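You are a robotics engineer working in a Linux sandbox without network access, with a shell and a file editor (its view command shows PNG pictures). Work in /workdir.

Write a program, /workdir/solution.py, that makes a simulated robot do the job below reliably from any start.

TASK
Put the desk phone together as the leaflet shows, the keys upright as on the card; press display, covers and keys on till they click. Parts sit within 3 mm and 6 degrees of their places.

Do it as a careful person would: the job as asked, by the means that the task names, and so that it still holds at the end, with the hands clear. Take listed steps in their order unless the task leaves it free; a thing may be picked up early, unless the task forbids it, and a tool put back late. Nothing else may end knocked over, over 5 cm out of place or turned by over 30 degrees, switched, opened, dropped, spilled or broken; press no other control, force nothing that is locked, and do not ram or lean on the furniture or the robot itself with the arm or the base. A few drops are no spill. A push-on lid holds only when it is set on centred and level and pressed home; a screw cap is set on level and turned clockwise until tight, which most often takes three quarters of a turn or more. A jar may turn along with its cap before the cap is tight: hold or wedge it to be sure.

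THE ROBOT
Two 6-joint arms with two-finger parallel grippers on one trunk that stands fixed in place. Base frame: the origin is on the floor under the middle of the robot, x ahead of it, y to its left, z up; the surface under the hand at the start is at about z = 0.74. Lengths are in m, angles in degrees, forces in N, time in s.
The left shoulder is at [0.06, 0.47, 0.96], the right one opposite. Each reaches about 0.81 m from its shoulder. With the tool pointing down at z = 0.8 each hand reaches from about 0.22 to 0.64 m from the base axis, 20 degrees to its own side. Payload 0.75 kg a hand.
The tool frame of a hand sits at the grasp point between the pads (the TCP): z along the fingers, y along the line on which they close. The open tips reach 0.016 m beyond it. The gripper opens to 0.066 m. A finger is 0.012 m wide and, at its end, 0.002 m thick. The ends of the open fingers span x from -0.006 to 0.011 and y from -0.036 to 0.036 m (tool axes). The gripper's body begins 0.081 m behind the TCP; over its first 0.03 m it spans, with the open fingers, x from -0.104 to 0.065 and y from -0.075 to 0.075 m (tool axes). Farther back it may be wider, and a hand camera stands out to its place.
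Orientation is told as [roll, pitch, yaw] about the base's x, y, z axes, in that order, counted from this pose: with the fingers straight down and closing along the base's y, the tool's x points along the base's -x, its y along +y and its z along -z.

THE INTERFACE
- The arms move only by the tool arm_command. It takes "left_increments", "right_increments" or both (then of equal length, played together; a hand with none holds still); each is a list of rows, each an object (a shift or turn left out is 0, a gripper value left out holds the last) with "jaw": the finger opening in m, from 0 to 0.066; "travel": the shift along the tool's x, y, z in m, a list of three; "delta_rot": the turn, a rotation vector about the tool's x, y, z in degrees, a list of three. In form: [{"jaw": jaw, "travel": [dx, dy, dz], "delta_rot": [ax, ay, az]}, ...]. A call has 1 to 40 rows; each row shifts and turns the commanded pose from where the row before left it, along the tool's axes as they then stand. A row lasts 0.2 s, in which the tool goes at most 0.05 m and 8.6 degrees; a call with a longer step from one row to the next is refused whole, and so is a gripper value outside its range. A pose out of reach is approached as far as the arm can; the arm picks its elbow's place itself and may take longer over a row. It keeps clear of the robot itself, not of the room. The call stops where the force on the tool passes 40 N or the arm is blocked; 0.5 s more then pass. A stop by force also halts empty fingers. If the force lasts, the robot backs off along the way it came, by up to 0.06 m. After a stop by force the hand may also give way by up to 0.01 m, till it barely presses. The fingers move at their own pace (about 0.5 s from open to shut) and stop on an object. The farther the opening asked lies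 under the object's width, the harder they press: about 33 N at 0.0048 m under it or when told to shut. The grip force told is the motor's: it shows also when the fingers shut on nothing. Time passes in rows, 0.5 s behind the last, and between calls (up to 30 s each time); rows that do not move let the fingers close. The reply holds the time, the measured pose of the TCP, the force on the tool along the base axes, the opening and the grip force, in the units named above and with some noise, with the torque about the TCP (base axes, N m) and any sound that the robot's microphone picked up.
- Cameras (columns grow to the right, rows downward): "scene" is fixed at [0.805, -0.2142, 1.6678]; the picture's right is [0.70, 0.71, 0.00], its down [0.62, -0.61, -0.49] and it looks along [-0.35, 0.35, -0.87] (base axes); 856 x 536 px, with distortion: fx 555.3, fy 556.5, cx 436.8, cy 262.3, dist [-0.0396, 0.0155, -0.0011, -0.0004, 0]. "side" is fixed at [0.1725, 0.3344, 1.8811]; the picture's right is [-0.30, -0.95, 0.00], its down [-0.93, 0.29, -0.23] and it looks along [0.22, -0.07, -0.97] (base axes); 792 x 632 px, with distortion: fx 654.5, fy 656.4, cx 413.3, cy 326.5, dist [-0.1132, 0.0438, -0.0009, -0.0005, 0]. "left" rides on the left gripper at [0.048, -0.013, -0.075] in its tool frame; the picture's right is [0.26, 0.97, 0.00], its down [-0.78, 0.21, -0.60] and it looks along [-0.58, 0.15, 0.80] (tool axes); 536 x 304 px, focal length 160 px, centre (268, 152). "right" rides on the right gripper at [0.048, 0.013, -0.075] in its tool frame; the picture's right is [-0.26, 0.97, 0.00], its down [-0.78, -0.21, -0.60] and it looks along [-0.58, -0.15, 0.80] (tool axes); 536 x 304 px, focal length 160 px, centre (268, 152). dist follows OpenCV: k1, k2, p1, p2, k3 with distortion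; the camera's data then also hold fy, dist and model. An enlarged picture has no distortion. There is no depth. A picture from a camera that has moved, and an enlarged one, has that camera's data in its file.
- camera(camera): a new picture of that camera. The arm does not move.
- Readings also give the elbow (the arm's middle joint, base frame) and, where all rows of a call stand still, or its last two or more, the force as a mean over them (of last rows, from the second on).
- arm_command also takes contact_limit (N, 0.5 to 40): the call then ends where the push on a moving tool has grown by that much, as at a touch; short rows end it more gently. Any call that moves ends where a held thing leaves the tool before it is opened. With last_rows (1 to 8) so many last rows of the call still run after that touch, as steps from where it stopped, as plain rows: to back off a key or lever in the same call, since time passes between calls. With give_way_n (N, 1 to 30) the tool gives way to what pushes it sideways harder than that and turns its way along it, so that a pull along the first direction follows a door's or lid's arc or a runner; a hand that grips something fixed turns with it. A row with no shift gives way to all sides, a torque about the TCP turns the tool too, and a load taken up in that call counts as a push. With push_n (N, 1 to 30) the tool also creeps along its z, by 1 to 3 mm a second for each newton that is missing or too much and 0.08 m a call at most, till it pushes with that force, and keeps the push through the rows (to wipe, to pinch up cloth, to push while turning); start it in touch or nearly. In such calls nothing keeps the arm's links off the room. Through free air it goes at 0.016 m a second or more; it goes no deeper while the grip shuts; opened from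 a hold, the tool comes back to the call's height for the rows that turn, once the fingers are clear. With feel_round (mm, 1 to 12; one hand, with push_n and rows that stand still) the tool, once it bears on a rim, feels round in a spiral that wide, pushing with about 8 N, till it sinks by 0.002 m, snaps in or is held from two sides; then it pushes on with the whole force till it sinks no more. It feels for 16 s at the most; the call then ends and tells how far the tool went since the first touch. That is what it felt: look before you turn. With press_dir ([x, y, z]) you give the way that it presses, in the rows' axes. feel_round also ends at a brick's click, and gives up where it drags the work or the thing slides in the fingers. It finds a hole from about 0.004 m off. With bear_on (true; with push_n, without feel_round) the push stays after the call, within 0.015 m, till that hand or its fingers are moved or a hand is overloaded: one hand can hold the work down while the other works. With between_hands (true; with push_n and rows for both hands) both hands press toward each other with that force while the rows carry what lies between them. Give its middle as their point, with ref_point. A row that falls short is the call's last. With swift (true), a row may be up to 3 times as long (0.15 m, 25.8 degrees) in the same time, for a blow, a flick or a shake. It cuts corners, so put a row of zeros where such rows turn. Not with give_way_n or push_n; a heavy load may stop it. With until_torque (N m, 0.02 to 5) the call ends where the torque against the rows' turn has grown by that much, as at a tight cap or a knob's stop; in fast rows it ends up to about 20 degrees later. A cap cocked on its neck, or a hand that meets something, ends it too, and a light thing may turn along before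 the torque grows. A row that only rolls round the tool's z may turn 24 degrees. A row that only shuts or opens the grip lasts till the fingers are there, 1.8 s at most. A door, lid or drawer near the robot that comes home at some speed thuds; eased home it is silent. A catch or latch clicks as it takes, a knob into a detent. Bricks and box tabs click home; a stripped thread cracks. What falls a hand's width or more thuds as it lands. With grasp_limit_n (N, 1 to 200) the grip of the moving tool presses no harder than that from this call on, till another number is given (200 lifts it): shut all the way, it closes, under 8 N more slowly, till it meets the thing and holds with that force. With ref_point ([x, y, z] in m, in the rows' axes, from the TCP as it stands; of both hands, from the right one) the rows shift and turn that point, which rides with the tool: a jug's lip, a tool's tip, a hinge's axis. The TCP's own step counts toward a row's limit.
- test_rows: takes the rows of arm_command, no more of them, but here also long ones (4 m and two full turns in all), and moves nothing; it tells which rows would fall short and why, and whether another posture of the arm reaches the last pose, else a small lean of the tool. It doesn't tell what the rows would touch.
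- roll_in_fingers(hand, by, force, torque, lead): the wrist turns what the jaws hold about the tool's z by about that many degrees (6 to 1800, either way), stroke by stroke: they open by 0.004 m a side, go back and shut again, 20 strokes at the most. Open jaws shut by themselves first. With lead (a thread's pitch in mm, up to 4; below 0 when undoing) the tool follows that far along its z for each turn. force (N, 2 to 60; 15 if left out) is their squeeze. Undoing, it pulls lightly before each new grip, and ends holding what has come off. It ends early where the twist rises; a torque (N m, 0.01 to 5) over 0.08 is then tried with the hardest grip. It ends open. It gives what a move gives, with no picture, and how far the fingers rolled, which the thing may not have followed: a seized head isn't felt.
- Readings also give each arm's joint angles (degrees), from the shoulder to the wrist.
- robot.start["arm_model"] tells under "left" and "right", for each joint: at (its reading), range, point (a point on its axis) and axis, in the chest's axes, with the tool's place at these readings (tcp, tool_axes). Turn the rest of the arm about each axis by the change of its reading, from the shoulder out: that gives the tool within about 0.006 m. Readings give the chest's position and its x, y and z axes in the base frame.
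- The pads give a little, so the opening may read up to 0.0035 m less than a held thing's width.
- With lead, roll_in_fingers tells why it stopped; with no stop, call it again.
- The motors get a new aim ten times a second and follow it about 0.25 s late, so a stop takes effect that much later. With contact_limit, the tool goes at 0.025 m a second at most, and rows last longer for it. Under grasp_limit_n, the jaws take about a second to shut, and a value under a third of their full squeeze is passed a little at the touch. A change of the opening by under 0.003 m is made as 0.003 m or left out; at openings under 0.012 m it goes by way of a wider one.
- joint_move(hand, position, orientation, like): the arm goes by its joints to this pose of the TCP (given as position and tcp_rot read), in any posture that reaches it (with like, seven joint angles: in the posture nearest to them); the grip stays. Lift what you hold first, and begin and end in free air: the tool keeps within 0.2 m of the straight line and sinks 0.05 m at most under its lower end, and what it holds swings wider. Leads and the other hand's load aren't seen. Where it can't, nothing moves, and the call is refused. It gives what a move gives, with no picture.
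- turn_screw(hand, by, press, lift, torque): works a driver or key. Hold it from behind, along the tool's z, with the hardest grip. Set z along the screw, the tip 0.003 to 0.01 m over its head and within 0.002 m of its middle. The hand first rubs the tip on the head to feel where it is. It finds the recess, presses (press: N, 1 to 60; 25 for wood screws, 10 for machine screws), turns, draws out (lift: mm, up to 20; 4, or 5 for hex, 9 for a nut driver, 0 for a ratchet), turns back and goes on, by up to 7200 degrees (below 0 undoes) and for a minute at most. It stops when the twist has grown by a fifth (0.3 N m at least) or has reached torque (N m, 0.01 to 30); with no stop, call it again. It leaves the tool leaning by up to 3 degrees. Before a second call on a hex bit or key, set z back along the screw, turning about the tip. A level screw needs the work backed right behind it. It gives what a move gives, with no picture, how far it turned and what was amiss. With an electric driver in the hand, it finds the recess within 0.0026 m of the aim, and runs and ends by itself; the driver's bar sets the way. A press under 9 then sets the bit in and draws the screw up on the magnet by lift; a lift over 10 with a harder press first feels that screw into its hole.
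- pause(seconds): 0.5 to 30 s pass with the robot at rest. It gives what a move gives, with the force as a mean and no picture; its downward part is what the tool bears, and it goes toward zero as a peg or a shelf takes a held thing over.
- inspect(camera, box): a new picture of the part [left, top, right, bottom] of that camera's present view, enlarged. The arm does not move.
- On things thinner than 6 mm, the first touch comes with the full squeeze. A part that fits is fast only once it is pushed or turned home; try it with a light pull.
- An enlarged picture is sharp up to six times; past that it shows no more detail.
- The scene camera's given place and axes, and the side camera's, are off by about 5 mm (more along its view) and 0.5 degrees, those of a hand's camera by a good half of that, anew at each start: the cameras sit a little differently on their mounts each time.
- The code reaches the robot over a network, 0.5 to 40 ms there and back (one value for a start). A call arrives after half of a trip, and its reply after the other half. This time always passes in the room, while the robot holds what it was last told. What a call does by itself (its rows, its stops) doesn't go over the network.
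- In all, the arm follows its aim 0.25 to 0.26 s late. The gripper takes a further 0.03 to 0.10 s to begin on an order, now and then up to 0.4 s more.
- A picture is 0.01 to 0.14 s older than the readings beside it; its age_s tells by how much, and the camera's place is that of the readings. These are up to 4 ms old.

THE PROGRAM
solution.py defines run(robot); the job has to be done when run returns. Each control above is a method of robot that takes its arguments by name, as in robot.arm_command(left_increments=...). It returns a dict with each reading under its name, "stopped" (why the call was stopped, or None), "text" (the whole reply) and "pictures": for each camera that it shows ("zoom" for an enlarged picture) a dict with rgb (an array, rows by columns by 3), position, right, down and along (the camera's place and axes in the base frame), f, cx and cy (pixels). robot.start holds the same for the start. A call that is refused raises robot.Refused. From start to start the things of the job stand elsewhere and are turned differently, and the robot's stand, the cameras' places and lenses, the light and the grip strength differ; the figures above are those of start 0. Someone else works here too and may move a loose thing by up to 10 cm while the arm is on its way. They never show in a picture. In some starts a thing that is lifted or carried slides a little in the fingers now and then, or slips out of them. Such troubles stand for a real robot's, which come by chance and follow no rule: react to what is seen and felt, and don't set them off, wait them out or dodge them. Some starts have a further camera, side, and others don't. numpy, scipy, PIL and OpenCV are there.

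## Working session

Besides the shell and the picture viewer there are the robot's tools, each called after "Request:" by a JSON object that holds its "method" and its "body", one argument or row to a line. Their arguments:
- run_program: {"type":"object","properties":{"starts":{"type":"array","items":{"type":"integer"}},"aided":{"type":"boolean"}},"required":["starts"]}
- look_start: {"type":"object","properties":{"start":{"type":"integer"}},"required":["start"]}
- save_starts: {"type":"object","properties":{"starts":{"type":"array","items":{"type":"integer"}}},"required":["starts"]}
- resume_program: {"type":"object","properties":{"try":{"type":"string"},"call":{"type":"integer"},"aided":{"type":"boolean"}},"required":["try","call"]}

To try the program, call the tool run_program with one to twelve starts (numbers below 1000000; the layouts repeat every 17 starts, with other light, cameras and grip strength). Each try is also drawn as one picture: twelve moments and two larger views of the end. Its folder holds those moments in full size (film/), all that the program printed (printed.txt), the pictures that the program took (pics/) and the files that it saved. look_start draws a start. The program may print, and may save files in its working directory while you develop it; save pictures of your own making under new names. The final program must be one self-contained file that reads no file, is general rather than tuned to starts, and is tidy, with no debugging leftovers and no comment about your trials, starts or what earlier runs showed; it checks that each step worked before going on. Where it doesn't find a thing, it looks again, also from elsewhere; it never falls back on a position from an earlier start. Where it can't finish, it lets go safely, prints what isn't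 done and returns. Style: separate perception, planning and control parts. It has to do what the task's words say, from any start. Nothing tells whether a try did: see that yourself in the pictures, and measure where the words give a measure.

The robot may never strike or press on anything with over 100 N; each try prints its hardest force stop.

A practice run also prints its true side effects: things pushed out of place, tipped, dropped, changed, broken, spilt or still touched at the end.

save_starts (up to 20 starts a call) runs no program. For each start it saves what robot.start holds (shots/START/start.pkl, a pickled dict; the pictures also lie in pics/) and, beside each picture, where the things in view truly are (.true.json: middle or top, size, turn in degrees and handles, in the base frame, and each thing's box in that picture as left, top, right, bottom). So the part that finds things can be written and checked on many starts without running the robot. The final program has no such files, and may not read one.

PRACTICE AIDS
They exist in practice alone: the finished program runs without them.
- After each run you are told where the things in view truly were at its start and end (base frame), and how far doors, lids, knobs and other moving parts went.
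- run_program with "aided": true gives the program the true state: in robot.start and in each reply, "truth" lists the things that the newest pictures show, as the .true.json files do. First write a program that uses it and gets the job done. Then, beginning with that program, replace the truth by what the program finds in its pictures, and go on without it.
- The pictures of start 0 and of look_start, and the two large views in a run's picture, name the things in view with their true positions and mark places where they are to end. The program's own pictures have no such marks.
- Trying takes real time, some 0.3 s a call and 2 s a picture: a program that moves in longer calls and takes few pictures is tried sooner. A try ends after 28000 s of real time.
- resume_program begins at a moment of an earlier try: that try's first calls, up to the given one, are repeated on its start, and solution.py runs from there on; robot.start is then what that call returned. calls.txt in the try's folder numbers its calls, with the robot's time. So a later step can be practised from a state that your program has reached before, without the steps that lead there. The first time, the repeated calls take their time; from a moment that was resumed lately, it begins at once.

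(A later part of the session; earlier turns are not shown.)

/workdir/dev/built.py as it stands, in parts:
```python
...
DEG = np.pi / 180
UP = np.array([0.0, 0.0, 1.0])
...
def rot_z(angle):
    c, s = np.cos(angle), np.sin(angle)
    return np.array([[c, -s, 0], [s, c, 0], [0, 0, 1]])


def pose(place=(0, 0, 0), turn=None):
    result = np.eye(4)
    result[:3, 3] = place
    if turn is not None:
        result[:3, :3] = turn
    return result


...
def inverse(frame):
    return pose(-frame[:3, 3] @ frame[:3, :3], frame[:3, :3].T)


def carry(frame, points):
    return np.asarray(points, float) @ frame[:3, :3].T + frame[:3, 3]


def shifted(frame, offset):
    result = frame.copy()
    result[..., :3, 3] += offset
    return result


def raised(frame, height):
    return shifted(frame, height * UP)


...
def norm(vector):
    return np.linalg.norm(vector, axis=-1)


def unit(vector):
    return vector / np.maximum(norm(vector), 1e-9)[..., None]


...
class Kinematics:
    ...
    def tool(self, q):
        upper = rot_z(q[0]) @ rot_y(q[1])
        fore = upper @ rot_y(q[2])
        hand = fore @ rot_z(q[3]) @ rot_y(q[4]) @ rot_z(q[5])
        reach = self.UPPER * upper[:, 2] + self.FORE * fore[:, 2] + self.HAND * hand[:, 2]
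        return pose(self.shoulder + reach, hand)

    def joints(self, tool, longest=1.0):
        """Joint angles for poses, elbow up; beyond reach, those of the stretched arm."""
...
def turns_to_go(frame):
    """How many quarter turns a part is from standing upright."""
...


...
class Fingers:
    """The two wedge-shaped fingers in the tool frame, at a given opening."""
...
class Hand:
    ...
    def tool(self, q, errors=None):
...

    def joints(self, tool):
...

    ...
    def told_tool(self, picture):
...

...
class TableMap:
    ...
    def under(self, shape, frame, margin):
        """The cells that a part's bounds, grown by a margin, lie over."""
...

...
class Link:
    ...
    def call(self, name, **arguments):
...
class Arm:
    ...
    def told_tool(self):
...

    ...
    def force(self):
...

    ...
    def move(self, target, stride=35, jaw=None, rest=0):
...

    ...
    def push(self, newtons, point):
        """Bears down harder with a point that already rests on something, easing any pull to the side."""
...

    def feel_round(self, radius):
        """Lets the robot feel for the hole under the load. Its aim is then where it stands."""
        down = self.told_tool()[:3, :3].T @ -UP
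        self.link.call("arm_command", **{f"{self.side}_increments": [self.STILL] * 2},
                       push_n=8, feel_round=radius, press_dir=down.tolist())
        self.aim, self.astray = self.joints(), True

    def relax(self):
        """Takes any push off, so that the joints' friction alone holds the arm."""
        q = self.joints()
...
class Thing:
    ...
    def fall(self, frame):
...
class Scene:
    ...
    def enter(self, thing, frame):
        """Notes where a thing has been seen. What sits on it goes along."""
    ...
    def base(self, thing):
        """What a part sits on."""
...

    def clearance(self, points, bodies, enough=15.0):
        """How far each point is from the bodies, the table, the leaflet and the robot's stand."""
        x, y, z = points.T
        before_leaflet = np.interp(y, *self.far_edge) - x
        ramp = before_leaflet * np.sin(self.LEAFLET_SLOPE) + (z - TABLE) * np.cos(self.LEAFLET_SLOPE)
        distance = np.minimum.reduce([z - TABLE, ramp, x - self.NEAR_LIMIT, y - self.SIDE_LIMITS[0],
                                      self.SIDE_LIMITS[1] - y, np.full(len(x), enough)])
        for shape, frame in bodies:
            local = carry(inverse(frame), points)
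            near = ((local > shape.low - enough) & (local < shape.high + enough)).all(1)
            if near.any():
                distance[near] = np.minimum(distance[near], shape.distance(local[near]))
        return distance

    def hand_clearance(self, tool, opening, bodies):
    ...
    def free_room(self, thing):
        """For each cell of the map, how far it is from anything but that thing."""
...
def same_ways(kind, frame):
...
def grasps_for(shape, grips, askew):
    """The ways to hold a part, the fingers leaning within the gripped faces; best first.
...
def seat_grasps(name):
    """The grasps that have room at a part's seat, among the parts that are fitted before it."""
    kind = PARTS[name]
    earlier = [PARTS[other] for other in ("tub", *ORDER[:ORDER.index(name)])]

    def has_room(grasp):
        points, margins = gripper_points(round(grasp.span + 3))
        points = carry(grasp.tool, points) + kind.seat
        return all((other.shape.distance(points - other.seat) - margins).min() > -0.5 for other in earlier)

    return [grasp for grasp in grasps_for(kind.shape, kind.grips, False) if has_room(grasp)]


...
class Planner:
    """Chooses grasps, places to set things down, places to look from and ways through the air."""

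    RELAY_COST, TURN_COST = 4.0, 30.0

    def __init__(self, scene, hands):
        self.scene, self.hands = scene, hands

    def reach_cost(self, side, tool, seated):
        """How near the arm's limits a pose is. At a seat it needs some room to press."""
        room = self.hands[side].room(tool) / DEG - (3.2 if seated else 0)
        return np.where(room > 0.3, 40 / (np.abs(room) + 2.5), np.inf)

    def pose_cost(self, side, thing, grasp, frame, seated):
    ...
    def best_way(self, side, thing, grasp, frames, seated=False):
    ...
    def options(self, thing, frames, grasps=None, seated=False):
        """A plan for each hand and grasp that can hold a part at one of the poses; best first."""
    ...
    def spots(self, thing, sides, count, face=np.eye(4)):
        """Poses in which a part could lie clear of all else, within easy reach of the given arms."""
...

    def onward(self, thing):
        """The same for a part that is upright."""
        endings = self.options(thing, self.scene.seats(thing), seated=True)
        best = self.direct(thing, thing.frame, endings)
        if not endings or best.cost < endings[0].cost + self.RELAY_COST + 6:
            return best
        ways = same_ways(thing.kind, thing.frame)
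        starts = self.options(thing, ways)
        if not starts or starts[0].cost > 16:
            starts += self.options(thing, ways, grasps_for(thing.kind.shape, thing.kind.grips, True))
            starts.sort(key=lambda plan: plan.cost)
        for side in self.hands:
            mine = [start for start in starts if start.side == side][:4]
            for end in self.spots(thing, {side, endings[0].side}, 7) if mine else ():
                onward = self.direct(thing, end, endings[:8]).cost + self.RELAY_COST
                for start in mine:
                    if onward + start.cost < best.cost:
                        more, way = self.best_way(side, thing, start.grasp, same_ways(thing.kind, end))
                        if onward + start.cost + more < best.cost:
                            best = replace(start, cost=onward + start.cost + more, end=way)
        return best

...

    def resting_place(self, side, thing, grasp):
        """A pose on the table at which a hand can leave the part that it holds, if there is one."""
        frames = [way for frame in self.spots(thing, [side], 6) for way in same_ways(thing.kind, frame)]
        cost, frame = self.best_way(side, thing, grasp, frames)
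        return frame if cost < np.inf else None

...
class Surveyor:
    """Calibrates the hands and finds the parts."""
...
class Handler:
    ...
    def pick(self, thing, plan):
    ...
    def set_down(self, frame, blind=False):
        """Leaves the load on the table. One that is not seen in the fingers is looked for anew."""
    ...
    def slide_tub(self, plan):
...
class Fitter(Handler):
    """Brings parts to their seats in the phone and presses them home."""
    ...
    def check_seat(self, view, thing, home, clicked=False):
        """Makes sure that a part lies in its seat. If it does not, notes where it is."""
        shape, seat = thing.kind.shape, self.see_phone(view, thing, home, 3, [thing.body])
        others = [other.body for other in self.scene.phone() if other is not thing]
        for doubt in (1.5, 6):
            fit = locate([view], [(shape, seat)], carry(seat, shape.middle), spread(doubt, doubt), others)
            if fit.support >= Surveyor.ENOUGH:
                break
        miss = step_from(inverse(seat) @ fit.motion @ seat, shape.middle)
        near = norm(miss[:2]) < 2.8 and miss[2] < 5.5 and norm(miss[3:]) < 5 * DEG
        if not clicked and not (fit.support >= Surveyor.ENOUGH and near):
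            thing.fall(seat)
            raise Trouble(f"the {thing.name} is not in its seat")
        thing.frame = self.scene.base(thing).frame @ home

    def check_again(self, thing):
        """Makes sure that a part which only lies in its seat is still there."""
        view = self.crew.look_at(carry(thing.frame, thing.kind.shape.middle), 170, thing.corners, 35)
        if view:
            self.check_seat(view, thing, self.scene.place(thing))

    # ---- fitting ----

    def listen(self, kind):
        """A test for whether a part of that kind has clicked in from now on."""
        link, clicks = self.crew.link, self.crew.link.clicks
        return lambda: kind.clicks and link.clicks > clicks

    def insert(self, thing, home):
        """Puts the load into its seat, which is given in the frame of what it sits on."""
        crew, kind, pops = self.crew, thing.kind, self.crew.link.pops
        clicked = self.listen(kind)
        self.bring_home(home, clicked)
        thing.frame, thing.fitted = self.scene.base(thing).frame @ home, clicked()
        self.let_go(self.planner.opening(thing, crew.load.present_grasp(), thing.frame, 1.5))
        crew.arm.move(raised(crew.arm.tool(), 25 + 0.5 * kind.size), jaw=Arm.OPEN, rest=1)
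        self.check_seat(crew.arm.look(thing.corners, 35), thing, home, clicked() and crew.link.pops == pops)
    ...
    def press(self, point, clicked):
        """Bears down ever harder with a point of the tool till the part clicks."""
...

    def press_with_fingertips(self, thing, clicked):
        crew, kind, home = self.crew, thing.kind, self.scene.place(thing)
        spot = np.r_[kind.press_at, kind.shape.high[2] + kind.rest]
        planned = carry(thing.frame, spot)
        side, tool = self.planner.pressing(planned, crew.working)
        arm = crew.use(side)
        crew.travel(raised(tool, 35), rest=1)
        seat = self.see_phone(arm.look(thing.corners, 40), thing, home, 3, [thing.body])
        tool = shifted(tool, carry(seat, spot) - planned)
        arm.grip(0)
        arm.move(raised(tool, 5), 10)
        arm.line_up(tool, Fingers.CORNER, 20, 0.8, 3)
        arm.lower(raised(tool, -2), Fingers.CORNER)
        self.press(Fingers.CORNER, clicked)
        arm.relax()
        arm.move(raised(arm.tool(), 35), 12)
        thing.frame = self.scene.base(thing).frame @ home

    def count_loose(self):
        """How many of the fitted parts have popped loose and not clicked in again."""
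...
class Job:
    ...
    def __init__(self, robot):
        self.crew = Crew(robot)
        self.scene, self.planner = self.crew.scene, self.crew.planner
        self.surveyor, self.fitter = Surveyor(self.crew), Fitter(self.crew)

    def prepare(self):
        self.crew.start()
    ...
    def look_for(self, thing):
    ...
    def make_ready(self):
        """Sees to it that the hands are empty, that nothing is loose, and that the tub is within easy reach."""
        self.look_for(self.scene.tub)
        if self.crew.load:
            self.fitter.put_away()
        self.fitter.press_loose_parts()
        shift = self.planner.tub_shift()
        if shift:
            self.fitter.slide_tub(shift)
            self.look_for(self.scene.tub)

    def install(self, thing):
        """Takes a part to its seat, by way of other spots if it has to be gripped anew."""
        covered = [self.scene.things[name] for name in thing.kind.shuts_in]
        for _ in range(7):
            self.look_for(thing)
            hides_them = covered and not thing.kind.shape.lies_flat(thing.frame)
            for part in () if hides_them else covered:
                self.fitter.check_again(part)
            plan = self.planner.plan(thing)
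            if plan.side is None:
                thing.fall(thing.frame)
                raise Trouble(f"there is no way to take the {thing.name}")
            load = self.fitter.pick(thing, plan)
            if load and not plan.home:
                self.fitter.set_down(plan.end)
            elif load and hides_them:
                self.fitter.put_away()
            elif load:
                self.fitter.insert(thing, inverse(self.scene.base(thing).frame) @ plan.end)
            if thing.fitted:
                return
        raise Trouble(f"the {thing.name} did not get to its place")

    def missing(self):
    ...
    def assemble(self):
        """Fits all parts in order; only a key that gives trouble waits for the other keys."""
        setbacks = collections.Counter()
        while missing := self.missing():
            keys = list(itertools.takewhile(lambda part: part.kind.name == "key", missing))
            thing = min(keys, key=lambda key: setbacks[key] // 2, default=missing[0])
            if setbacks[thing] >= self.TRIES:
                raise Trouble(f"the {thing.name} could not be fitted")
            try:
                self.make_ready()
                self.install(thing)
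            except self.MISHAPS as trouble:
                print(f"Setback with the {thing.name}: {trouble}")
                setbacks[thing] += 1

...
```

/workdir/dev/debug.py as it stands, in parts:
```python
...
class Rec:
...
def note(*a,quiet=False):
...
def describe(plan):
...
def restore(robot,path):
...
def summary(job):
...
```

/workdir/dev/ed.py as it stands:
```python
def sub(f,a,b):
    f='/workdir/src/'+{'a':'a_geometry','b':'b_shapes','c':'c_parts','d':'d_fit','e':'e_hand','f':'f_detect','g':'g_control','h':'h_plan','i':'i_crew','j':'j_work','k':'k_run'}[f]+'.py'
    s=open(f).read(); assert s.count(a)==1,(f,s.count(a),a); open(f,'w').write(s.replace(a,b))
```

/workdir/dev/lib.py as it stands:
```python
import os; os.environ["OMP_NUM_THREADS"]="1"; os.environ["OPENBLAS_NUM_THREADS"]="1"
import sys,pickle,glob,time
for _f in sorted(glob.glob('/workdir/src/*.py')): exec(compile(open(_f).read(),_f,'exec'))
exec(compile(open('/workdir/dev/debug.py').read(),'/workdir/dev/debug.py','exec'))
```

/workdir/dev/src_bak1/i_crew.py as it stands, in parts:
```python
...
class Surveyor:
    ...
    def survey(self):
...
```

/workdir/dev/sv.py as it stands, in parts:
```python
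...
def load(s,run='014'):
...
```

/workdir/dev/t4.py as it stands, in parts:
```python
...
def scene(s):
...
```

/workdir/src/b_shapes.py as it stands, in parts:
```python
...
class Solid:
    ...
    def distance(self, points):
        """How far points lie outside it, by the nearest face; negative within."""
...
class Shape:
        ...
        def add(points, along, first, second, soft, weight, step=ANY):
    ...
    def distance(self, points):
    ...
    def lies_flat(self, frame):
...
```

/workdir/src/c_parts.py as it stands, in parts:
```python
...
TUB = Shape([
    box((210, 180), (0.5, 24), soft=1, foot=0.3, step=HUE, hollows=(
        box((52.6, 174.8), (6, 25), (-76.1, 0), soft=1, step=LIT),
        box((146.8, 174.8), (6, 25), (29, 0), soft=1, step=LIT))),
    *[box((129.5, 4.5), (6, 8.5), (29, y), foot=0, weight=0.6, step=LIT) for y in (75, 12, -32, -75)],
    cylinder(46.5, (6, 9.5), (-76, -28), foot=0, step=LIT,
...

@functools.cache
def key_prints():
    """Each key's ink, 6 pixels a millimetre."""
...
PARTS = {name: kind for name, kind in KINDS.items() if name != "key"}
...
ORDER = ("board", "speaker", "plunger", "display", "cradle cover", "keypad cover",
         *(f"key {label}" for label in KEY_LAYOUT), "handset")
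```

```bash
cd /workdir && cat > /tmp/e1.py <<'E'
import sys; sys.path.insert(0,'/workdir/dev')
from ed import sub
sub('h','''    def clearance(self, points, bodies, enough=15.0):''','''    def beside_phone(self, thing):
        """How far a loose part lies from the tub, and the level direction from the tub to it."""
        in_tub = inverse(self.tub.frame) @ thing.frame
        middle = carry(in_tub, thing.kind.shape.middle)
        outward = self.tub.frame[:3, :2] @ (middle - np.clip(middle, TUB.low, TUB.high))[:2]
        return TUB.distance(carry(in_tub, thing.kind.shape.points)).min(), unit(outward)

    def clearance(self, points, bodies, enough=15.0):''')
sub('h','''    RELAY_COST, TURN_COST = 4.0, 30.0
''','''    RELAY_COST, TURN_COST = 4.0, 30.0
    CREEP = 25.0  # how far the phone may slide on the table while one part is fitted
''')
sub('h','''        ways = same_ways(thing.kind, thing.frame)
        starts = self.options(thing, ways)
        if not starts or starts[0].cost > 16:
            starts += self.options(thing, ways, grasps_for(thing.kind.shape, thing.kind.grips, True))
            starts.sort(key=lambda plan: plan.cost)
        for side in self.hands:
''','''        starts = self.fetches(thing)
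        for side in self.hands:
''')
sub('h','''    def onward(self, thing):''','''    def fetches(self, thing):
        """The ways to take an upright part from where it lies, askew ones too if none is easy; best first."""
        ways = same_ways(thing.kind, thing.frame)
        starts = self.options(thing, ways)
        if not starts or starts[0].cost > 16:
            starts += self.options(thing, ways, grasps_for(thing.kind.shape, thing.kind.grips, True))
        return sorted(starts, key=lambda plan: plan.cost)

    def onward(self, thing):''')
sub('h','''    def resting_place(self, side, thing, grasp):''','''    def way_out(self, thing):
        """A plan to set a part down farther off, if the creeping phone could leave no room to take it."""
        gap, outward = self.scene.beside_phone(thing)
        starts = self.fetches(thing) if gap < self.CREEP + 25 else []
        crept = shifted(self.scene.tub.frame, min(gap, self.CREEP) * outward)
        phone = [(PARTS[name].shape, crept @ pose(PARTS[name].seat)) for name in fitted_before(thing.name)]
        if any(self.scene.hand_clearance(start.start @ start.grasp.tool, start.grasp.span + 6, phone) > 0
               for start in starts):
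            return None
        for start in starts[:8]:
            end = self.resting_place(start.side, thing, start.grasp)
            if end is not None:
                return replace(start, end=end)
        return None

    def retreat(self, thing):
        """A shift of the phone that would make room round a part that lies against it."""
        gap, outward = self.scene.beside_phone(thing)
        room = self.scene.free_room(self.scene.tub)
        for turn in (0, 25, -25, 50, -50) if gap < 20 and outward.any() else ():
            shift = -28 * rot_z(turn * DEG) @ outward
            if room[self.scene.map.under(TUB, shifted(self.scene.tub.frame, shift), 0)].min() > 0:
                return shift
        return None

    def resting_place(self, side, thing, grasp):''')
sub('h','''@functools.cache
def seat_grasps(name):''','''def fitted_before(name):
    return ("tub", *ORDER[:ORDER.index(name)])


@functools.cache
def seat_grasps(name):''')
sub('h','''for other in ("tub", *ORDER[:ORDER.index(name)])]''','''for other in fitted_before(name)]''')
sub('g','''    def feel_round(self, radius):
        """Lets the robot feel for the hole under the load. Its aim is then where it stands."""
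        down = self.told_tool()[:3, :3].T @ -UP
        self.link.call("arm_command", **{f"{self.side}_increments": [self.STILL] * 2},
                       push_n=8, feel_round=radius, press_dir=down.tolist())
        self.aim, self.astray = self.joints(), True
''','''    def bear_down(self, rows, **manner):
        """Plays rows while the robot itself keeps up a light push. Its aim is then where it stands."""
        down = self.told_tool()[:3, :3].T @ -UP
        self.link.call("arm_command", **{f"{self.side}_increments": rows}, push_n=8, press_dir=down.tolist(), **manner)
        self.aim, self.astray = self.joints(), True

    def feel_round(self, radius):
        """Lets the robot feel for the hole under the load."""
        self.bear_down([self.STILL] * 2, feel_round=radius)

    def drag(self, shift):
        """Slides what the fingertips rest on. Returns how far they have gone."""
        start, gone = self.tool()[:3, 3], np.zeros(3)
        for _ in range(3):
            if gone @ unit(shift) < norm(shift) - 5:
                step = {"travel": ((shift - gone) @ self.told_tool()[:3, :3] / 12 / 1000).tolist()}
                self.bear_down([self.STILL] * 4 + [step] * 12)
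                gone = (self.tool()[:3, 3] - start) * (1, 1, 0)
                note("  drag", shift, gone, self.tool()[2, 3] - start[2], self.force())  #D
        return gone
''')
sub('j','''    def press_with_fingertips(self, thing, clicked):
        crew, kind, home''','''    def touch(self, thing):
        """Sets the shut fingertips on a part that lies in its seat."""
        crew, kind, home''')
sub('j','''        self.press(Fingers.CORNER, clicked)
        arm.relax()
        arm.move(raised(arm.tool(), 35), 12)
        thing.frame = self.scene.base(thing).frame @ home

''','''        thing.frame = self.scene.base(thing).frame @ home
        return arm

    def press_with_fingertips(self, thing, clicked):
        arm = self.touch(thing)
        self.press(Fingers.CORNER, clicked)
        arm.relax()
        arm.move(raised(arm.tool(), 35), 12)

    def draw_phone(self, shift):
        """Slides the phone by one of its covers; while it has none, by the tub's wall."""
        tub, things = self.scene.tub, self.scene.things
        covers = [things[name] for name in ("keypad cover", "cradle cover") if things[name].fitted]
        if covers:
            arm = self.touch(covers[0])
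            self.scene.enter(tub, shifted(tub.frame, arm.drag(shift)))
            arm.move(raised(arm.tool(), 35), 12)
            tub.lost = True
        else:
            for start in self.planner.options(tub, [tub.frame])[:1]:
                self.slide_tub(replace(start, end=shifted(tub.frame, shift)))

''')
sub('k','''            self.look_for(self.scene.tub)

    def install(self, thing):''','''            self.look_for(self.scene.tub)

    def clear_round_phone(self, things):
        """Moves those of the parts away that the phone could shut in; each of them once."""
        for thing in things:
            if thing not in self.moved_away and not thing.lost and thing.kind.shape.lies_flat(thing.frame):
                plan = None if turns_to_go(thing.frame) else self.planner.way_out(thing)
                if plan:
                    note("AWAY", thing.name, self.scene.beside_phone(thing)[0], plan.side, plan.end[:2, 3], describe(plan))  #D
                    self.moved_away.add(thing)
                    if self.fitter.pick(thing, plan):
                        self.fitter.set_down(plan.end)

    def install(self, thing):''')
sub('k','''        self.surveyor, self.fitter = Surveyor(self.crew), Fitter(self.crew)
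''','''        self.surveyor, self.fitter = Surveyor(self.crew), Fitter(self.crew)
        self.moved_away = set()
''')
sub('k','''                self.make_ready()
                self.install(thing)
''','''                self.make_ready()
                self.clear_round_phone(part for part in missing if part is not thing)
                self.install(thing)
''')
sub('k','''            if plan.side is None:
                thing.fall(thing.frame)
''','''            if plan.side is None:
                shift = self.planner.retreat(thing)
                if shift is not None:
                    self.fitter.draw_phone(shift)
                thing.fall(thing.frame)
''')
E
python3 /tmp/e1.py && sed -n 96,125p src/c_parts.py && grep -n "def lies_flat" -A8 src/b_shapes.py; grep -n "def turns_to_go" -A6 src/*.py
cat > dev/away.py <<'E'
from lib import *
seen={}
for d in sorted(glob.glob('/workdir/runs/0[345]*_start*/ck/survey.ck'),reverse=True):
    s=int(d.split('start')[1].split('/')[0]); seen.setdefault(s%17,d)
def one(item):
    l,d=item
    job=restore(None,d); out=[]; t0=time.process_time()
    for t in job.missing():
        if t.lost or t.name=='board': continue
        gap,o=job.scene.beside_phone(t)
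        if gap<50:
            p=job.planner.way_out(t); f=job.planner.fetches(t)
            out.append('%s %.0f%s%s'%(t.name,gap,' AWAY'+str(p.end[:2,3].round())+('askew' if p.grasp.askew else '') if p else '','' if f else ' NOFETCH'))
    return l,d.split('/')[3],'%.1fs'%(time.process_time()-t0),out
from multiprocessing import Pool
for r in Pool(8).map(one,sorted(seen.items())): print(*r)
E
cd dev && time python3 away.py
```

```text
        return sorted(turns, key=turns_to_go)[:None if self.tumbles else 1]


KINDS = {kind.name: kind for kind in (
    Kind("tub", TUB, grips=(
        *[Grip((-47.1, y, 20), 90, 5.4, 4, abs(y) / 30) for y in (0, -60, 60)],
        *[Grip((-76, y, 20), 0, 2.6, 4, 3) for y in (-88.7, 88.7)])),
    Kind("board", BOARD, (-0.52, -0.2, 0.32), seat=(29, 0, 9), entry=15, sunk=5.5, feels=0, grips=(
        Grip((52, -10, 8.5), 90, 22, 4.5), Grip((52, -10, 10), 90, 22, 3, 2), Grip((52, -10, 8.5), 0, 50, 4.5, 3))),
    Kind("keypad cover", KEYPAD_COVER, (0.34, -0.32, -0.03), seat=(29, 0, 19), entry=8, rest=2, grips=(
        Grip((52, 0, 10), 90, 48, 3.2), Grip((52, 0, 11), 90, 48, 2.5, 1), Grip((52, -30, 11), 90, 48, 2.5, 3),
        Grip((0, 25.3, 10), 0, 20.6, 3.5, 1)), berth=3, feels=8, press_at=(0, 23)),
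    Kind("cradle cover", CRADLE_COVER, (-0.17, -0.28, -0.04), seat=(-76, 0, 19), entry=17, rest=2, feels=10, grips=(
        Grip((0, 0, 13), 90, 58, 5), *[Grip((0, y, 14.5), 90, 58, 3.5, 1 + abs(y) / 10) for y in (0, -25, 25)]),
         shuts_in=("speaker", "plunger")),
    Kind("handset", HANDSET, (-0.69, -0.35, -0.03), seat=(-76, 0, 29), entry=8, sunk=3.5, grips=(
        *[Grip((0, y, 27), 90, 36, 6.5, abs(y) / 10) for y in (0, -25, 20)],)),
    Kind("display", DISPLAY, (0.15, -0.38, 0.09), turns=2, seat=(29, 55, 11.3), entry=6.5, rest=2, grips=(
        Grip((0, 0, 14), 0, 36, 6),)),
    Kind("speaker", SPEAKER, (-0.49, -0.34, -0.03), turns=12, seat=(-76, -28, 6), entry=4, sunk=2, grips=(
        Grip((0, 0, 12.5), 0, 38, 4), Grip((0, 0, 13.5), 0, 38, 3, 1))),
    Kind("plunger", PLUNGER, (-0.47, -1.18, -0.43), turns=2, seat=(-76, 20, 6), entry=6.3, sunk=3, grips=(
        Grip((0, 0, 28), 0, 9, 6, slack=7), Grip((0, 0, 28), 90, 14, 6, slack=4.5),
        Grip((0, 0, 31), 0, 9, 3, 3), Grip((0, 0, 31), 90, 14, 4, 3))),
    Kind("key", KEY, (0.29, -0.44, 0), entry=7.4, rest=2, grips=(
        Grip((0, 0, 11.5), 0, 16, 3.5, slack=8), Grip((0, 0, 11.5), 90, 19, 3.5, slack=6.5),
        Grip((0, 0, 12.3), 0, 16, 2.5, 1), Grip((0, 0, 12.3), 90, 19, 2.5, 1))),
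)}
KEY_LAYOUT = "123456789*0#"
# The two signs look the same upside down but for a slight skew: its direction among the ink's third moments.
168:    def lies_flat(self, frame):
169-        distance, angle = gap_between(frame, self.resting(frame))
170-        return distance < 4.5 and angle < min(6 * DEG, 3.5 / norm(self.high[:2]))
171-
172-    def settled(self, frame):
173-        return self.resting(frame) if self.lies_flat(frame) else frame
174-
175-    def hides(self, eye, points):
176-        hidden = np.zeros(len(points), bool)
src/a_geometry.py:167:def turns_to_go(frame):
src/a_geometry.py-168-    """How many quarter turns a part is from standing upright."""
src/a_geometry.py-169-    return round(np.arccos(np.clip(frame[2, 2], -1, 1)) / (90 * DEG))
0 048_start68 4.7s ['speaker 43', 'key 2 18', 'key 3 36', 'key 4 45', 'key 7 27', 'key * 50', 'key 0 33', 'key # 40 AWAY[402. 520.]']
1 048_start69 4.1s ['speaker 44', 'plunger 27', 'display 30 AWAY[303. 124.]', 'keypad cover 42', 'key 2 44', 'key 3 41', 'key 4 31 AWAY[306. 340.]']
2 053_start121 1.6s ['display 37', 'keypad cover 17', 'key 4 23 AWAY[300. 151.]', 'key * 22']
3 048_start71 4.0s ['speaker 22', 'keypad cover 36', 'key 1 50', 'key 3 47', 'key 7 25 AWAY[300. 163.]', 'key 0 47']
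4 053_start123 3.0s ['speaker 28', 'display 40', 'key 4 21', 'key * 47']
5 049_start73 4.6s ['speaker 45', 'plunger 49', 'display 32 AWAY[285. 106.]', 'key 5 32', 'key * 35']
6 049_start74 4.1s ['speaker 28', 'plunger 19', 'key 2 46', 'key 5 49', 'key 6 42', 'key * 45']
7 049_start75 4.4s ['speaker 29', 'plunger 38', 'key 1 31', 'key 2 38', 'key # 44']
8 049_start76 1.7s ['display 47', 'keypad cover 37', 'key 1 34 AWAY[432. 526.]', 'key 6 33', 'key 0 29']
9 049_start77 0.8s ['plunger 43']
10 053_start146 1.6s ['plunger 42', 'display 35', 'key 7 39']
11 049_start79 3.3s ['speaker 27', 'key 4 32 AWAY[ 492. -287.]', 'key # 27']
12 053_start182 1.0s ['key 1 30 AWAY[411. 337.]', 'key 5 26 AWAY[411. 343.]']
13 053_start132 1.5s ['plunger 40', 'key 3 48', 'key 5 46', 'key 8 25']
14 052_start99 1.2s ['display 31', 'key 5 23', 'key 6 49', 'key 0 42']
15 049_start83 0.7s ['keypad cover 41', 'key 2 26', 'key 9 45']
16 048_start67 3.3s ['speaker 50', 'display 49', 'keypad cover 30', 'key 2 25 AWAY[312. 136.]', 'key 5 43', 'key 6 35', 'key 9 43']
real	0m25.166s
user	0m46.403s
sys	0m0.655s
```

```bash
cd /workdir && cat > /tmp/e2.py <<'E'
import sys; sys.path.insert(0,'/workdir/dev')
from ed import sub
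sub('h','CREEP = 25.0','CREEP = 20.0')
sub('h','''    def beside_phone(self, thing):
        """How far a loose part lies from the tub, and the level direction from the tub to it."""
        in_tub = inverse(self.tub.frame) @ thing.frame
        middle = carry(in_tub, thing.kind.shape.middle)
''','''    def beside_phone(self, shape, frame):
        """How far a body is from the tub, and the level direction from the tub to it."""
        in_tub = inverse(self.tub.frame) @ frame
        middle = carry(in_tub, shape.middle)
''')
sub('h','carry(in_tub, thing.kind.shape.points)','carry(in_tub, shape.points)')
sub('h','''        gap, outward = self.scene.beside_phone(thing)
        starts = self.fetches(thing) if gap < self.CREEP + 25 else []
''','''        gap, outward = self.scene.beside_phone(*thing.body)
        starts = self.fetches(thing) if gap < 2 * self.CREEP else []
''')
sub('h','''        gap, outward = self.scene.beside_phone(thing)
        room''','''        gap, outward = self.scene.beside_phone(*thing.body)
        room''')
sub('h','''        for start in starts[:8]:
            end = self.resting_place(start.side, thing, start.grasp)
            if end is not None:
                return replace(start, end=end)
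        return None
''','''        for start in starts[:8]:
            ends = [way for frame in self.spots(thing, [start.side], 8) for way in same_ways(thing.kind, frame)
                    if self.scene.beside_phone(thing.kind.shape, frame)[0] > 3 * self.CREEP]
            cost, end = self.best_way(start.side, thing, start.grasp, ends)
            if cost < np.inf:
                return replace(start, end=end)
        return None
''')
sub('k','self.scene.beside_phone(thing)[0]','self.scene.beside_phone(*thing.body)[0]')
E
python3 /tmp/e2.py && sed -i 's/beside_phone(t)/beside_phone(*t.body)/; s/gap<50/gap<40/' dev/away.py && (cd dev && python3 away.py) ; python3 - <<'E'
import pickle
d=pickle.load(open('/workdir/runs/053_start182/ck/keypad_cover.ck','rb')); print(d['n'])
E
wc -l runs/053_start182/calls.txt; cat > solution.py <<'E'
import sys; sys.path.insert(0,'/workdir/dev')
from lib import *
def run(robot):
    job=restore(robot,'/workdir/runs/053_start182/ck/keypad_cover.ck'); crew,scene,planner,fitter=job.crew,job.scene,job.planner,job.fitter
    key=scene.things['key 5']
    def tell(w): print(w,'tub',scene.tub.frame[:2,3].round(),'gap %.1f'%scene.beside_phone(*key.body)[0],'call',Rec.now.n)
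    try:
        job.make_ready(); tell('start')
        gap,out=scene.beside_phone(*key.body)
        fitter.draw_phone((gap+3)*out); job.look_for(scene.tub); tell('pushed')
        for _ in range(3):
            try:
                job.look_for(scene.tub); job.install(key); break
            except Trouble as t: print('trouble',t); job.look_for(scene.tub); tell('after')
        planner.CREEP=35
        job.clear_round_phone([scene.things['key 1']]); print('moved',[t.name for t in job.moved_away])
    except Trouble as t: print('Giving up',t)
    summary(job)
E
```

```text
0 048_start68 1.2s ['key 2 18', 'key 3 36', 'key 7 27', 'key 0 33']
1 048_start69 1.3s ['plunger 27', 'display 30', 'key 4 31']
2 053_start121 1.5s ['display 37', 'keypad cover 17', 'key 4 23', 'key * 22']
3 048_start71 3.3s ['speaker 22', 'keypad cover 36', 'key 7 25']
4 053_start123 2.8s ['speaker 28', 'key 4 21']
5 049_start73 1.2s ['display 32', 'key 5 32', 'key * 35']
6 049_start74 3.4s ['speaker 28', 'plunger 19']
7 049_start75 4.5s ['speaker 29', 'plunger 38', 'key 1 31', 'key 2 38']
8 049_start76 1.6s ['keypad cover 37', 'key 1 34 AWAY[432. 526.]', 'key 6 33', 'key 0 29']
9 049_start77 0.0s []
10 053_start146 0.7s ['display 35', 'key 7 39']
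11 049_start79 3.8s ['speaker 27', 'key 4 32 AWAY[ 450. -332.]', 'key # 27']
12 053_start182 0.9s ['key 1 30', 'key 5 26 AWAY[363. 379.]']
13 053_start132 1.0s ['plunger 40', 'key 8 25']
14 052_start99 0.8s ['display 31', 'key 5 23']
15 049_start83 0.3s ['key 2 26']
16 048_start67 1.4s ['keypad cover 30', 'key 2 25 AWAY[312. 136.]', 'key 6 35']
362
363 runs/053_start182/calls.txt
```

Request:
{"method": "resume_program", "body": {
  "try": "053_start182",
  "call": 362,
  "aided": true
}}

```text
start 182: the program ran to its end; ended at 674 s after 129 calls; force stops 0; side effects: none; picture: runs/057_start182/film.png
truly, at the start (base frame, m): phone tub middle [0.555, 0.265, 0.752], turned 93.0 degrees; circuit board middle [0.382, 0.501, 0.751], turned -98.0 degrees; phone speaker middle [0.317, 0.294, 0.748], turned 172.0 degrees; hook plunger middle [0.304, 0.358, 0.757], turned -110.0 degrees; spare handset middle [0.442, -0.186, 0.758], turned 84.0 degrees; phone display middle [0.346, 0.158, 0.75], turned -73.0 degrees; cradle cover middle [0.4, 0.702, 0.749], turned 48.0 degrees; keypad cover middle [0.63, 0.525, 0.746], turned -1.0 degrees; eight keycap middle [0.338, -0.063, 0.747], turned -137.0 degrees; star keycap middle [0.479, -0.027, 0.747], turned -100.0 degrees; three keycap middle [0.647, -0.127, 0.747], turned -150.0 degrees; five keycap middle [0.684, 0.256, 0.747], turned -134.0 degrees; pound keycap middle [0.562, 0.081, 0.747], turned 135.0 degrees; one keycap middle [0.557, 0.122, 0.747], turned -2.0 degrees; seven keycap middle [0.41, 0.095, 0.747], turned 112.0 degrees; zero keycap middle [0.389, -0.006, 0.747], turned 147.0 degrees
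truly, at the end (base frame, m): phone tub middle [0.554, 0.256, 0.752], turned 95.0 degrees; circuit board middle [0.552, 0.286, 0.76], turned 95.0 degrees; phone speaker middle [0.588, 0.183, 0.754], turned -34.0 degrees; hook plunger middle [0.54, 0.179, 0.763], turned 95.0 degrees; spare handset middle [0.442, -0.186, 0.758], turned 84.0 degrees; phone display middle [0.498, 0.282, 0.761], turned 95.0 degrees; cradle cover middle [0.56, 0.181, 0.768], turned 94.0 degrees; keypad cover middle [0.552, 0.286, 0.766], turned 94.0 degrees; eight keycap middle [0.338, -0.063, 0.747], turned -137.0 degrees; star keycap middle [0.479, -0.027, 0.747], turned -100.0 degrees; three keycap middle [0.647, -0.127, 0.747], turned -150.0 degrees; five keycap middle [0.574, 0.276, 0.772], turned 94.0 degrees; pound keycap middle [0.562, 0.081, 0.747], turned 135.0 degrees; one keycap middle [0.318, 0.092, 0.747], turned 120.0 degrees; seven keycap middle [0.41, 0.095, 0.747], turned 112.0 degrees; zero keycap middle [0.389, -0.006, 0.747], turned 147.0 degrees
start tub [557. 257.] gap 21.9 call 362
pushed tub [572. 256.] gap 6.6 call 382
trouble there is no way to take the key 5
after tub [554. 257.] gap 25.1 call 402
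moved ['key 1']
calls 491 t=674 feel 0 fingertips 2 relays 2 cpu 42 snaps 4 pops 0
```

```bash
cd /workdir && grep -vE "^\s*[0-9]* *(group|play)" runs/057_start182/log.txt | cut -c1-170 | head -90
```

```text
364 phone 0.83 989 [-0.2 0.1 1.1|-0.3 -0.1 0.0]
369   fingertips left [-0.5 -0.6 1.4|0.0 -0.3 -0.1]
370   drag [24.9  1.4  0. ] [19.6 -4.  -0. ] -0.9428454575637488 [-13.    2.2   9.7]
371   drag [24.9  1.4  0. ] [24.2 -2.4 -0. ] -0.7926066422238591 [-11.8  -0.2  10.2]
372 FIND 0 ['tub']
382 examine tub [(0.27), (0.81), (0.26), (0.32)] [572. 256. 741.] phone tub d [-1.5  0.5  1. ] yaw -0
384 phone 0.82 952 [-0.2 0.1 1.1|-0.2 -0.0 -0.0]
389   fingertips left [0.1 -0.4 2.1|-0.1 0.1 0.3]
390   drag [-28.   -0.7   0. ] [-19.7   2.6   0. ] 0.14258787469577783 [11.4 -1.6  8.7]
391   drag [-28.   -0.7   0. ] [-26.9   1.9   0. ] 0.1629313908590575 [12.5 -0.8 10.8]
392 FIND 0 ['tub']
402 examine tub [(0.29), (0.79), (0.25), (0.27)] [554. 257. 741.] phone tub d [-1.4  0.1  1. ] yaw -1
410 RUM wide key 5 [682. 257.] 45 4 views: 0.84 ev 167 at [682.1 256.6 748.4] up [-0.  0. 10.] 125540 | TRUE (([684., 256., 747.]), 0, ([ 0., 15.]))
418   read 5 1 0.980 0.102
418 RUM close key 5 key 5 [682. 257.] 45 4 views: 0.82 ev 162 at [681.6 256.4 748.8] up [-0.  0. 10.] [(0.82), (0.82), (0.82), (0.82), (0.76), (0.76), (0.73), (0.73), (0.
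418 PLAN key 5 left [417. 238.] cost 23.0 w19 lean 20 at [682. 256.] yaw 136
420 lying key 5 0.81 [-0.2 0.8 0.5|-0.0 0.0 -0.3]
420   read 5 1 0.981 0.115
422 lying key 5 0.73 [-0.0 -0.0 0.6|-0.0 0.1 0.0]
426 grip key 5 open 33 [0.4 0.2 0. ] [-0.  -0.1  0.3] gap 18.2
430 held key 5 0.82 [0.2 0.3 -0.0|0.3 0.0 0.0]
432 set down left 3.4 [-0.4 0.7 1.4|0.2 0.1 -0.0]
436 PLAN key 5 left home cost 6.2 w16 lean 0 at [417. 239.] yaw -30
438 lying key 5 0.75 [-0.9 0.2 0.9|0.0 0.3 -0.1]
438   read 5 1 0.982 0.112
440 lying key 5 0.74 [-0.1 -0.2 -0.2|0.0 0.4 0.1]
444 grip key 5 open 34 [ 3.5  0.4 -0.9] [-0.2  0.8 -0.2] gap 15.4
447 held key 5 0.79 [0.2 0.0 1.2|-0.1 0.2 0.3]
448 phone 0.77 599 [-1.1 -0.1 0.5|-0.1 0.3 -0.1]
448     can seat: deeper 2.0 clear 0.4
449   near [-1.9 -2.8 13.4|-0.5 0.5 0.1]
450 held key 5 0.82 [-0.1 0.0 -0.0|-0.0 0.5 0.0]
450 phone 0.8 386 [-0.1 0.1 0.8|0.0 -0.3 -0.0]
453   lined up [-0.7 -1.0 11.1|0.3 -0.2 -0.1]
454     down [-0.0 0.2 6.7|0.6 -0.2 -0.1]
455     down [1.1 0.1 1.7|-0.0 -0.1 0.3]
458 held key 5 0.78 [-0.0 -0.0 0.0|-0.0 -0.2 0.2]
458   sunk [0.4 -0.7 1.5|-0.2 -0.4 0.2] height 1.5 TRUE [ 17.2 -21.6] yaw -1 tilt 2 z [25. 41.]
462   ! heard: snap
462   pushes 4 [ 4.9 -1.  12.4] True
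469 phone 0.77 634 [0.4 0.7 1.2|-0.1 -0.2 0.0]
469 SEAT key 5 0.84 [-0.5 -0.1 1.5|0.1 0.0 0.1] TRUE [ 18.2 -21.7] yaw -1 tilt 0 z [24. 39.]
469 AWAY key 1 20.057599206220715 left [315.  94.] w19 lean -20 at [555. 123.] yaw -93
471 lying key 1 0.73 [0.5 -0.5 0.7|0.1 0.1 1.7]
471   read 1 1 0.971 0.240
473 lying key 1 0.77 [0.2 -0.7 -0.4|0.2 -0.0 -0.5]
478     again -2.3
482 grip key 1 open 37 [-0.   0.6 -0.3] [0.2 0.  0.2] gap 18.4
485 held key 1 0.77 [0.1 1.0 0.8|0.2 0.7 0.1]
487 set down left 3.7 [-1.0 -0.2 1.7|-0.0 -0.0 0.1]
```

```bash
cd /workdir && python3 dev/build.py && cp dev/built.py solution.py && cp dev/built.py dev/built_v3.py && cp -r src dev/src_bak10 && python3 -c "import solution" && diff dev/built_v2.py solution.py
```

```text
undefined set()
unused defs []
unused in edges_from {'eye'}
unused in hides {'eye'}
lines 2701 longest 120
1343,1344c1343,1344
<     def feel_round(self, radius):
<         """Lets the robot feel for the hole under the load. Its aim is then where it stands."""
---
>     def bear_down(self, rows, **manner):
>         """Plays rows while the robot itself keeps up a light push. Its aim is then where it stands."""
1346,1347c1346
<         self.link.call("arm_command", **{f"{self.side}_increments": [self.STILL] * 2},
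<                        push_n=8, feel_round=radius, press_dir=down.tolist())
---
>         self.link.call("arm_command", **{f"{self.side}_increments": rows}, push_n=8, press_dir=down.tolist(), **manner)
1349a1349,1362
>     def feel_round(self, radius):
>         """Lets the robot feel for the hole under the load."""
>         self.bear_down([self.STILL] * 2, feel_round=radius)
> 
>     def drag(self, shift):
>         """Slides what the fingertips rest on. Returns how far they have gone."""
>         start, gone = self.tool()[:3, 3], np.zeros(3)
>         for _ in range(3):
>             if gone @ unit(shift) < norm(shift) - 5:
>                 step = {"travel": ((shift - gone) @ self.told_tool()[:3, :3] / 12 / 1000).tolist()}
>                 self.bear_down([self.STILL] * 4 + [step] * 12)
>                 gone = (self.tool()[:3, 3] - start) * (1, 1, 0)
>         return gone
> 
1451a1465,1471
>     def beside_phone(self, shape, frame):
>         """How far a body is from the tub, and the level direction from the tub to it."""
>         in_tub = inverse(self.tub.frame) @ frame
>         middle = carry(in_tub, shape.middle)
>         outward = self.tub.frame[:3, :2] @ (middle - np.clip(middle, TUB.low, TUB.high))[:2]
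>         return TUB.distance(carry(in_tub, shape.points)).min(), unit(outward)
> 
1531a1552,1555
> def fitted_before(name):
>     return ("tub", *ORDER[:ORDER.index(name)])
> 
> 
1536c1560
<     earlier = [PARTS[other] for other in ("tub", *ORDER[:ORDER.index(name)])]
---
>     earlier = [PARTS[other] for other in fitted_before(name)]
1560a1585
>     CREEP = 20.0  # how far the phone may slide on the table while one part is fitted
1632a1658,1665
>     def fetches(self, thing):
>         """The ways to take an upright part from where it lies, askew ones too if none is easy; best first."""
>         ways = same_ways(thing.kind, thing.frame)
>         starts = self.options(thing, ways)
>         if not starts or starts[0].cost > 16:
>             starts += self.options(thing, ways, grasps_for(thing.kind.shape, thing.kind.grips, True))
>         return sorted(starts, key=lambda plan: plan.cost)
> 
1639,1643c1672
<         ways = same_ways(thing.kind, thing.frame)
<         starts = self.options(thing, ways)
<         if not starts or starts[0].cost > 16:
<             starts += self.options(thing, ways, grasps_for(thing.kind.shape, thing.kind.grips, True))
<             starts.sort(key=lambda plan: plan.cost)
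---
>         starts = self.fetches(thing)
1708a1738,1764
>     def way_out(self, thing):
>         """A plan to set a part down farther off, if the creeping phone could leave no room to take it."""
>         gap, outward = self.scene.beside_phone(*thing.body)
>         starts = self.fetches(thing) if gap < 2 * self.CREEP else []
>         crept = shifted(self.scene.tub.frame, min(gap, self.CREEP) * outward)
>         phone = [(PARTS[name].shape, crept @ pose(PARTS[name].seat)) for name in fitted_before(thing.name)]
>         if any(self.scene.hand_clearance(start.start @ start.grasp.tool, start.grasp.span + 6, phone) > 0
>                for start in starts):
>             return None
>         for start in starts[:8]:
>             ends = [way for frame in self.spots(thing, [start.side], 8) for way in same_ways(thing.kind, frame)
>                     if self.scene.beside_phone(thing.kind.shape, frame)[0] > 3 * self.CREEP]
>             cost, end = self.best_way(start.side, thing, start.grasp, ends)
>             if cost < np.inf:
>                 return replace(start, end=end)
>         return None
> 
>     def retreat(self, thing):
>         """A shift of the phone that would make room round a part that lies against it."""
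>         gap, outward = self.scene.beside_phone(*thing.body)
>         room = self.scene.free_room(self.scene.tub)
>         for turn in (0, 25, -25, 50, -50) if gap < 20 and outward.any() else ():
>             shift = -28 * rot_z(turn * DEG) @ outward
>             if room[self.scene.map.under(TUB, shifted(self.scene.tub.frame, shift), 0)].min() > 0:
>                 return shift
>         return None
> 
2471c2527,2528
<     def press_with_fingertips(self, thing, clicked):
---
>     def touch(self, thing):
>         """Sets the shut fingertips on a part that lies in its seat."""
2483a2541,2545
>         thing.frame = self.scene.base(thing).frame @ home
>         return arm
> 
>     def press_with_fingertips(self, thing, clicked):
>         arm = self.touch(thing)
2487c2549,2561
<         thing.frame = self.scene.base(thing).frame @ home
---
> 
>     def draw_phone(self, shift):
>         """Slides the phone by one of its covers; while it has none, by the tub's wall."""
>         tub, things = self.scene.tub, self.scene.things
>         covers = [things[name] for name in ("keypad cover", "cradle cover") if things[name].fitted]
>         if covers:
>             arm = self.touch(covers[0])
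>             self.scene.enter(tub, shifted(tub.frame, arm.drag(shift)))
>             arm.move(raised(arm.tool(), 35), 12)
>             tub.lost = True
>         else:
>             for start in self.planner.options(tub, [tub.frame])[:1]:
>                 self.slide_tub(replace(start, end=shifted(tub.frame, shift)))
2518a2593
>         self.moved_away = set()
2544a2620,2629
>     def clear_round_phone(self, things):
>         """Moves those of the parts away that the phone could shut in; each of them once."""
>         for thing in things:
>             if thing not in self.moved_away and not thing.lost and thing.kind.shape.lies_flat(thing.frame):
>                 plan = None if turns_to_go(thing.frame) else self.planner.way_out(thing)
>                 if plan:
>                     self.moved_away.add(thing)
>                     if self.fitter.pick(thing, plan):
>                         self.fitter.set_down(plan.end)
> 
2554a2640,2642
>                 shift = self.planner.retreat(thing)
>                 if shift is not None:
>                     self.fitter.draw_phone(shift)
2580a2669
>                 self.clear_round_phone(part for part in missing if part is not thing)
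```

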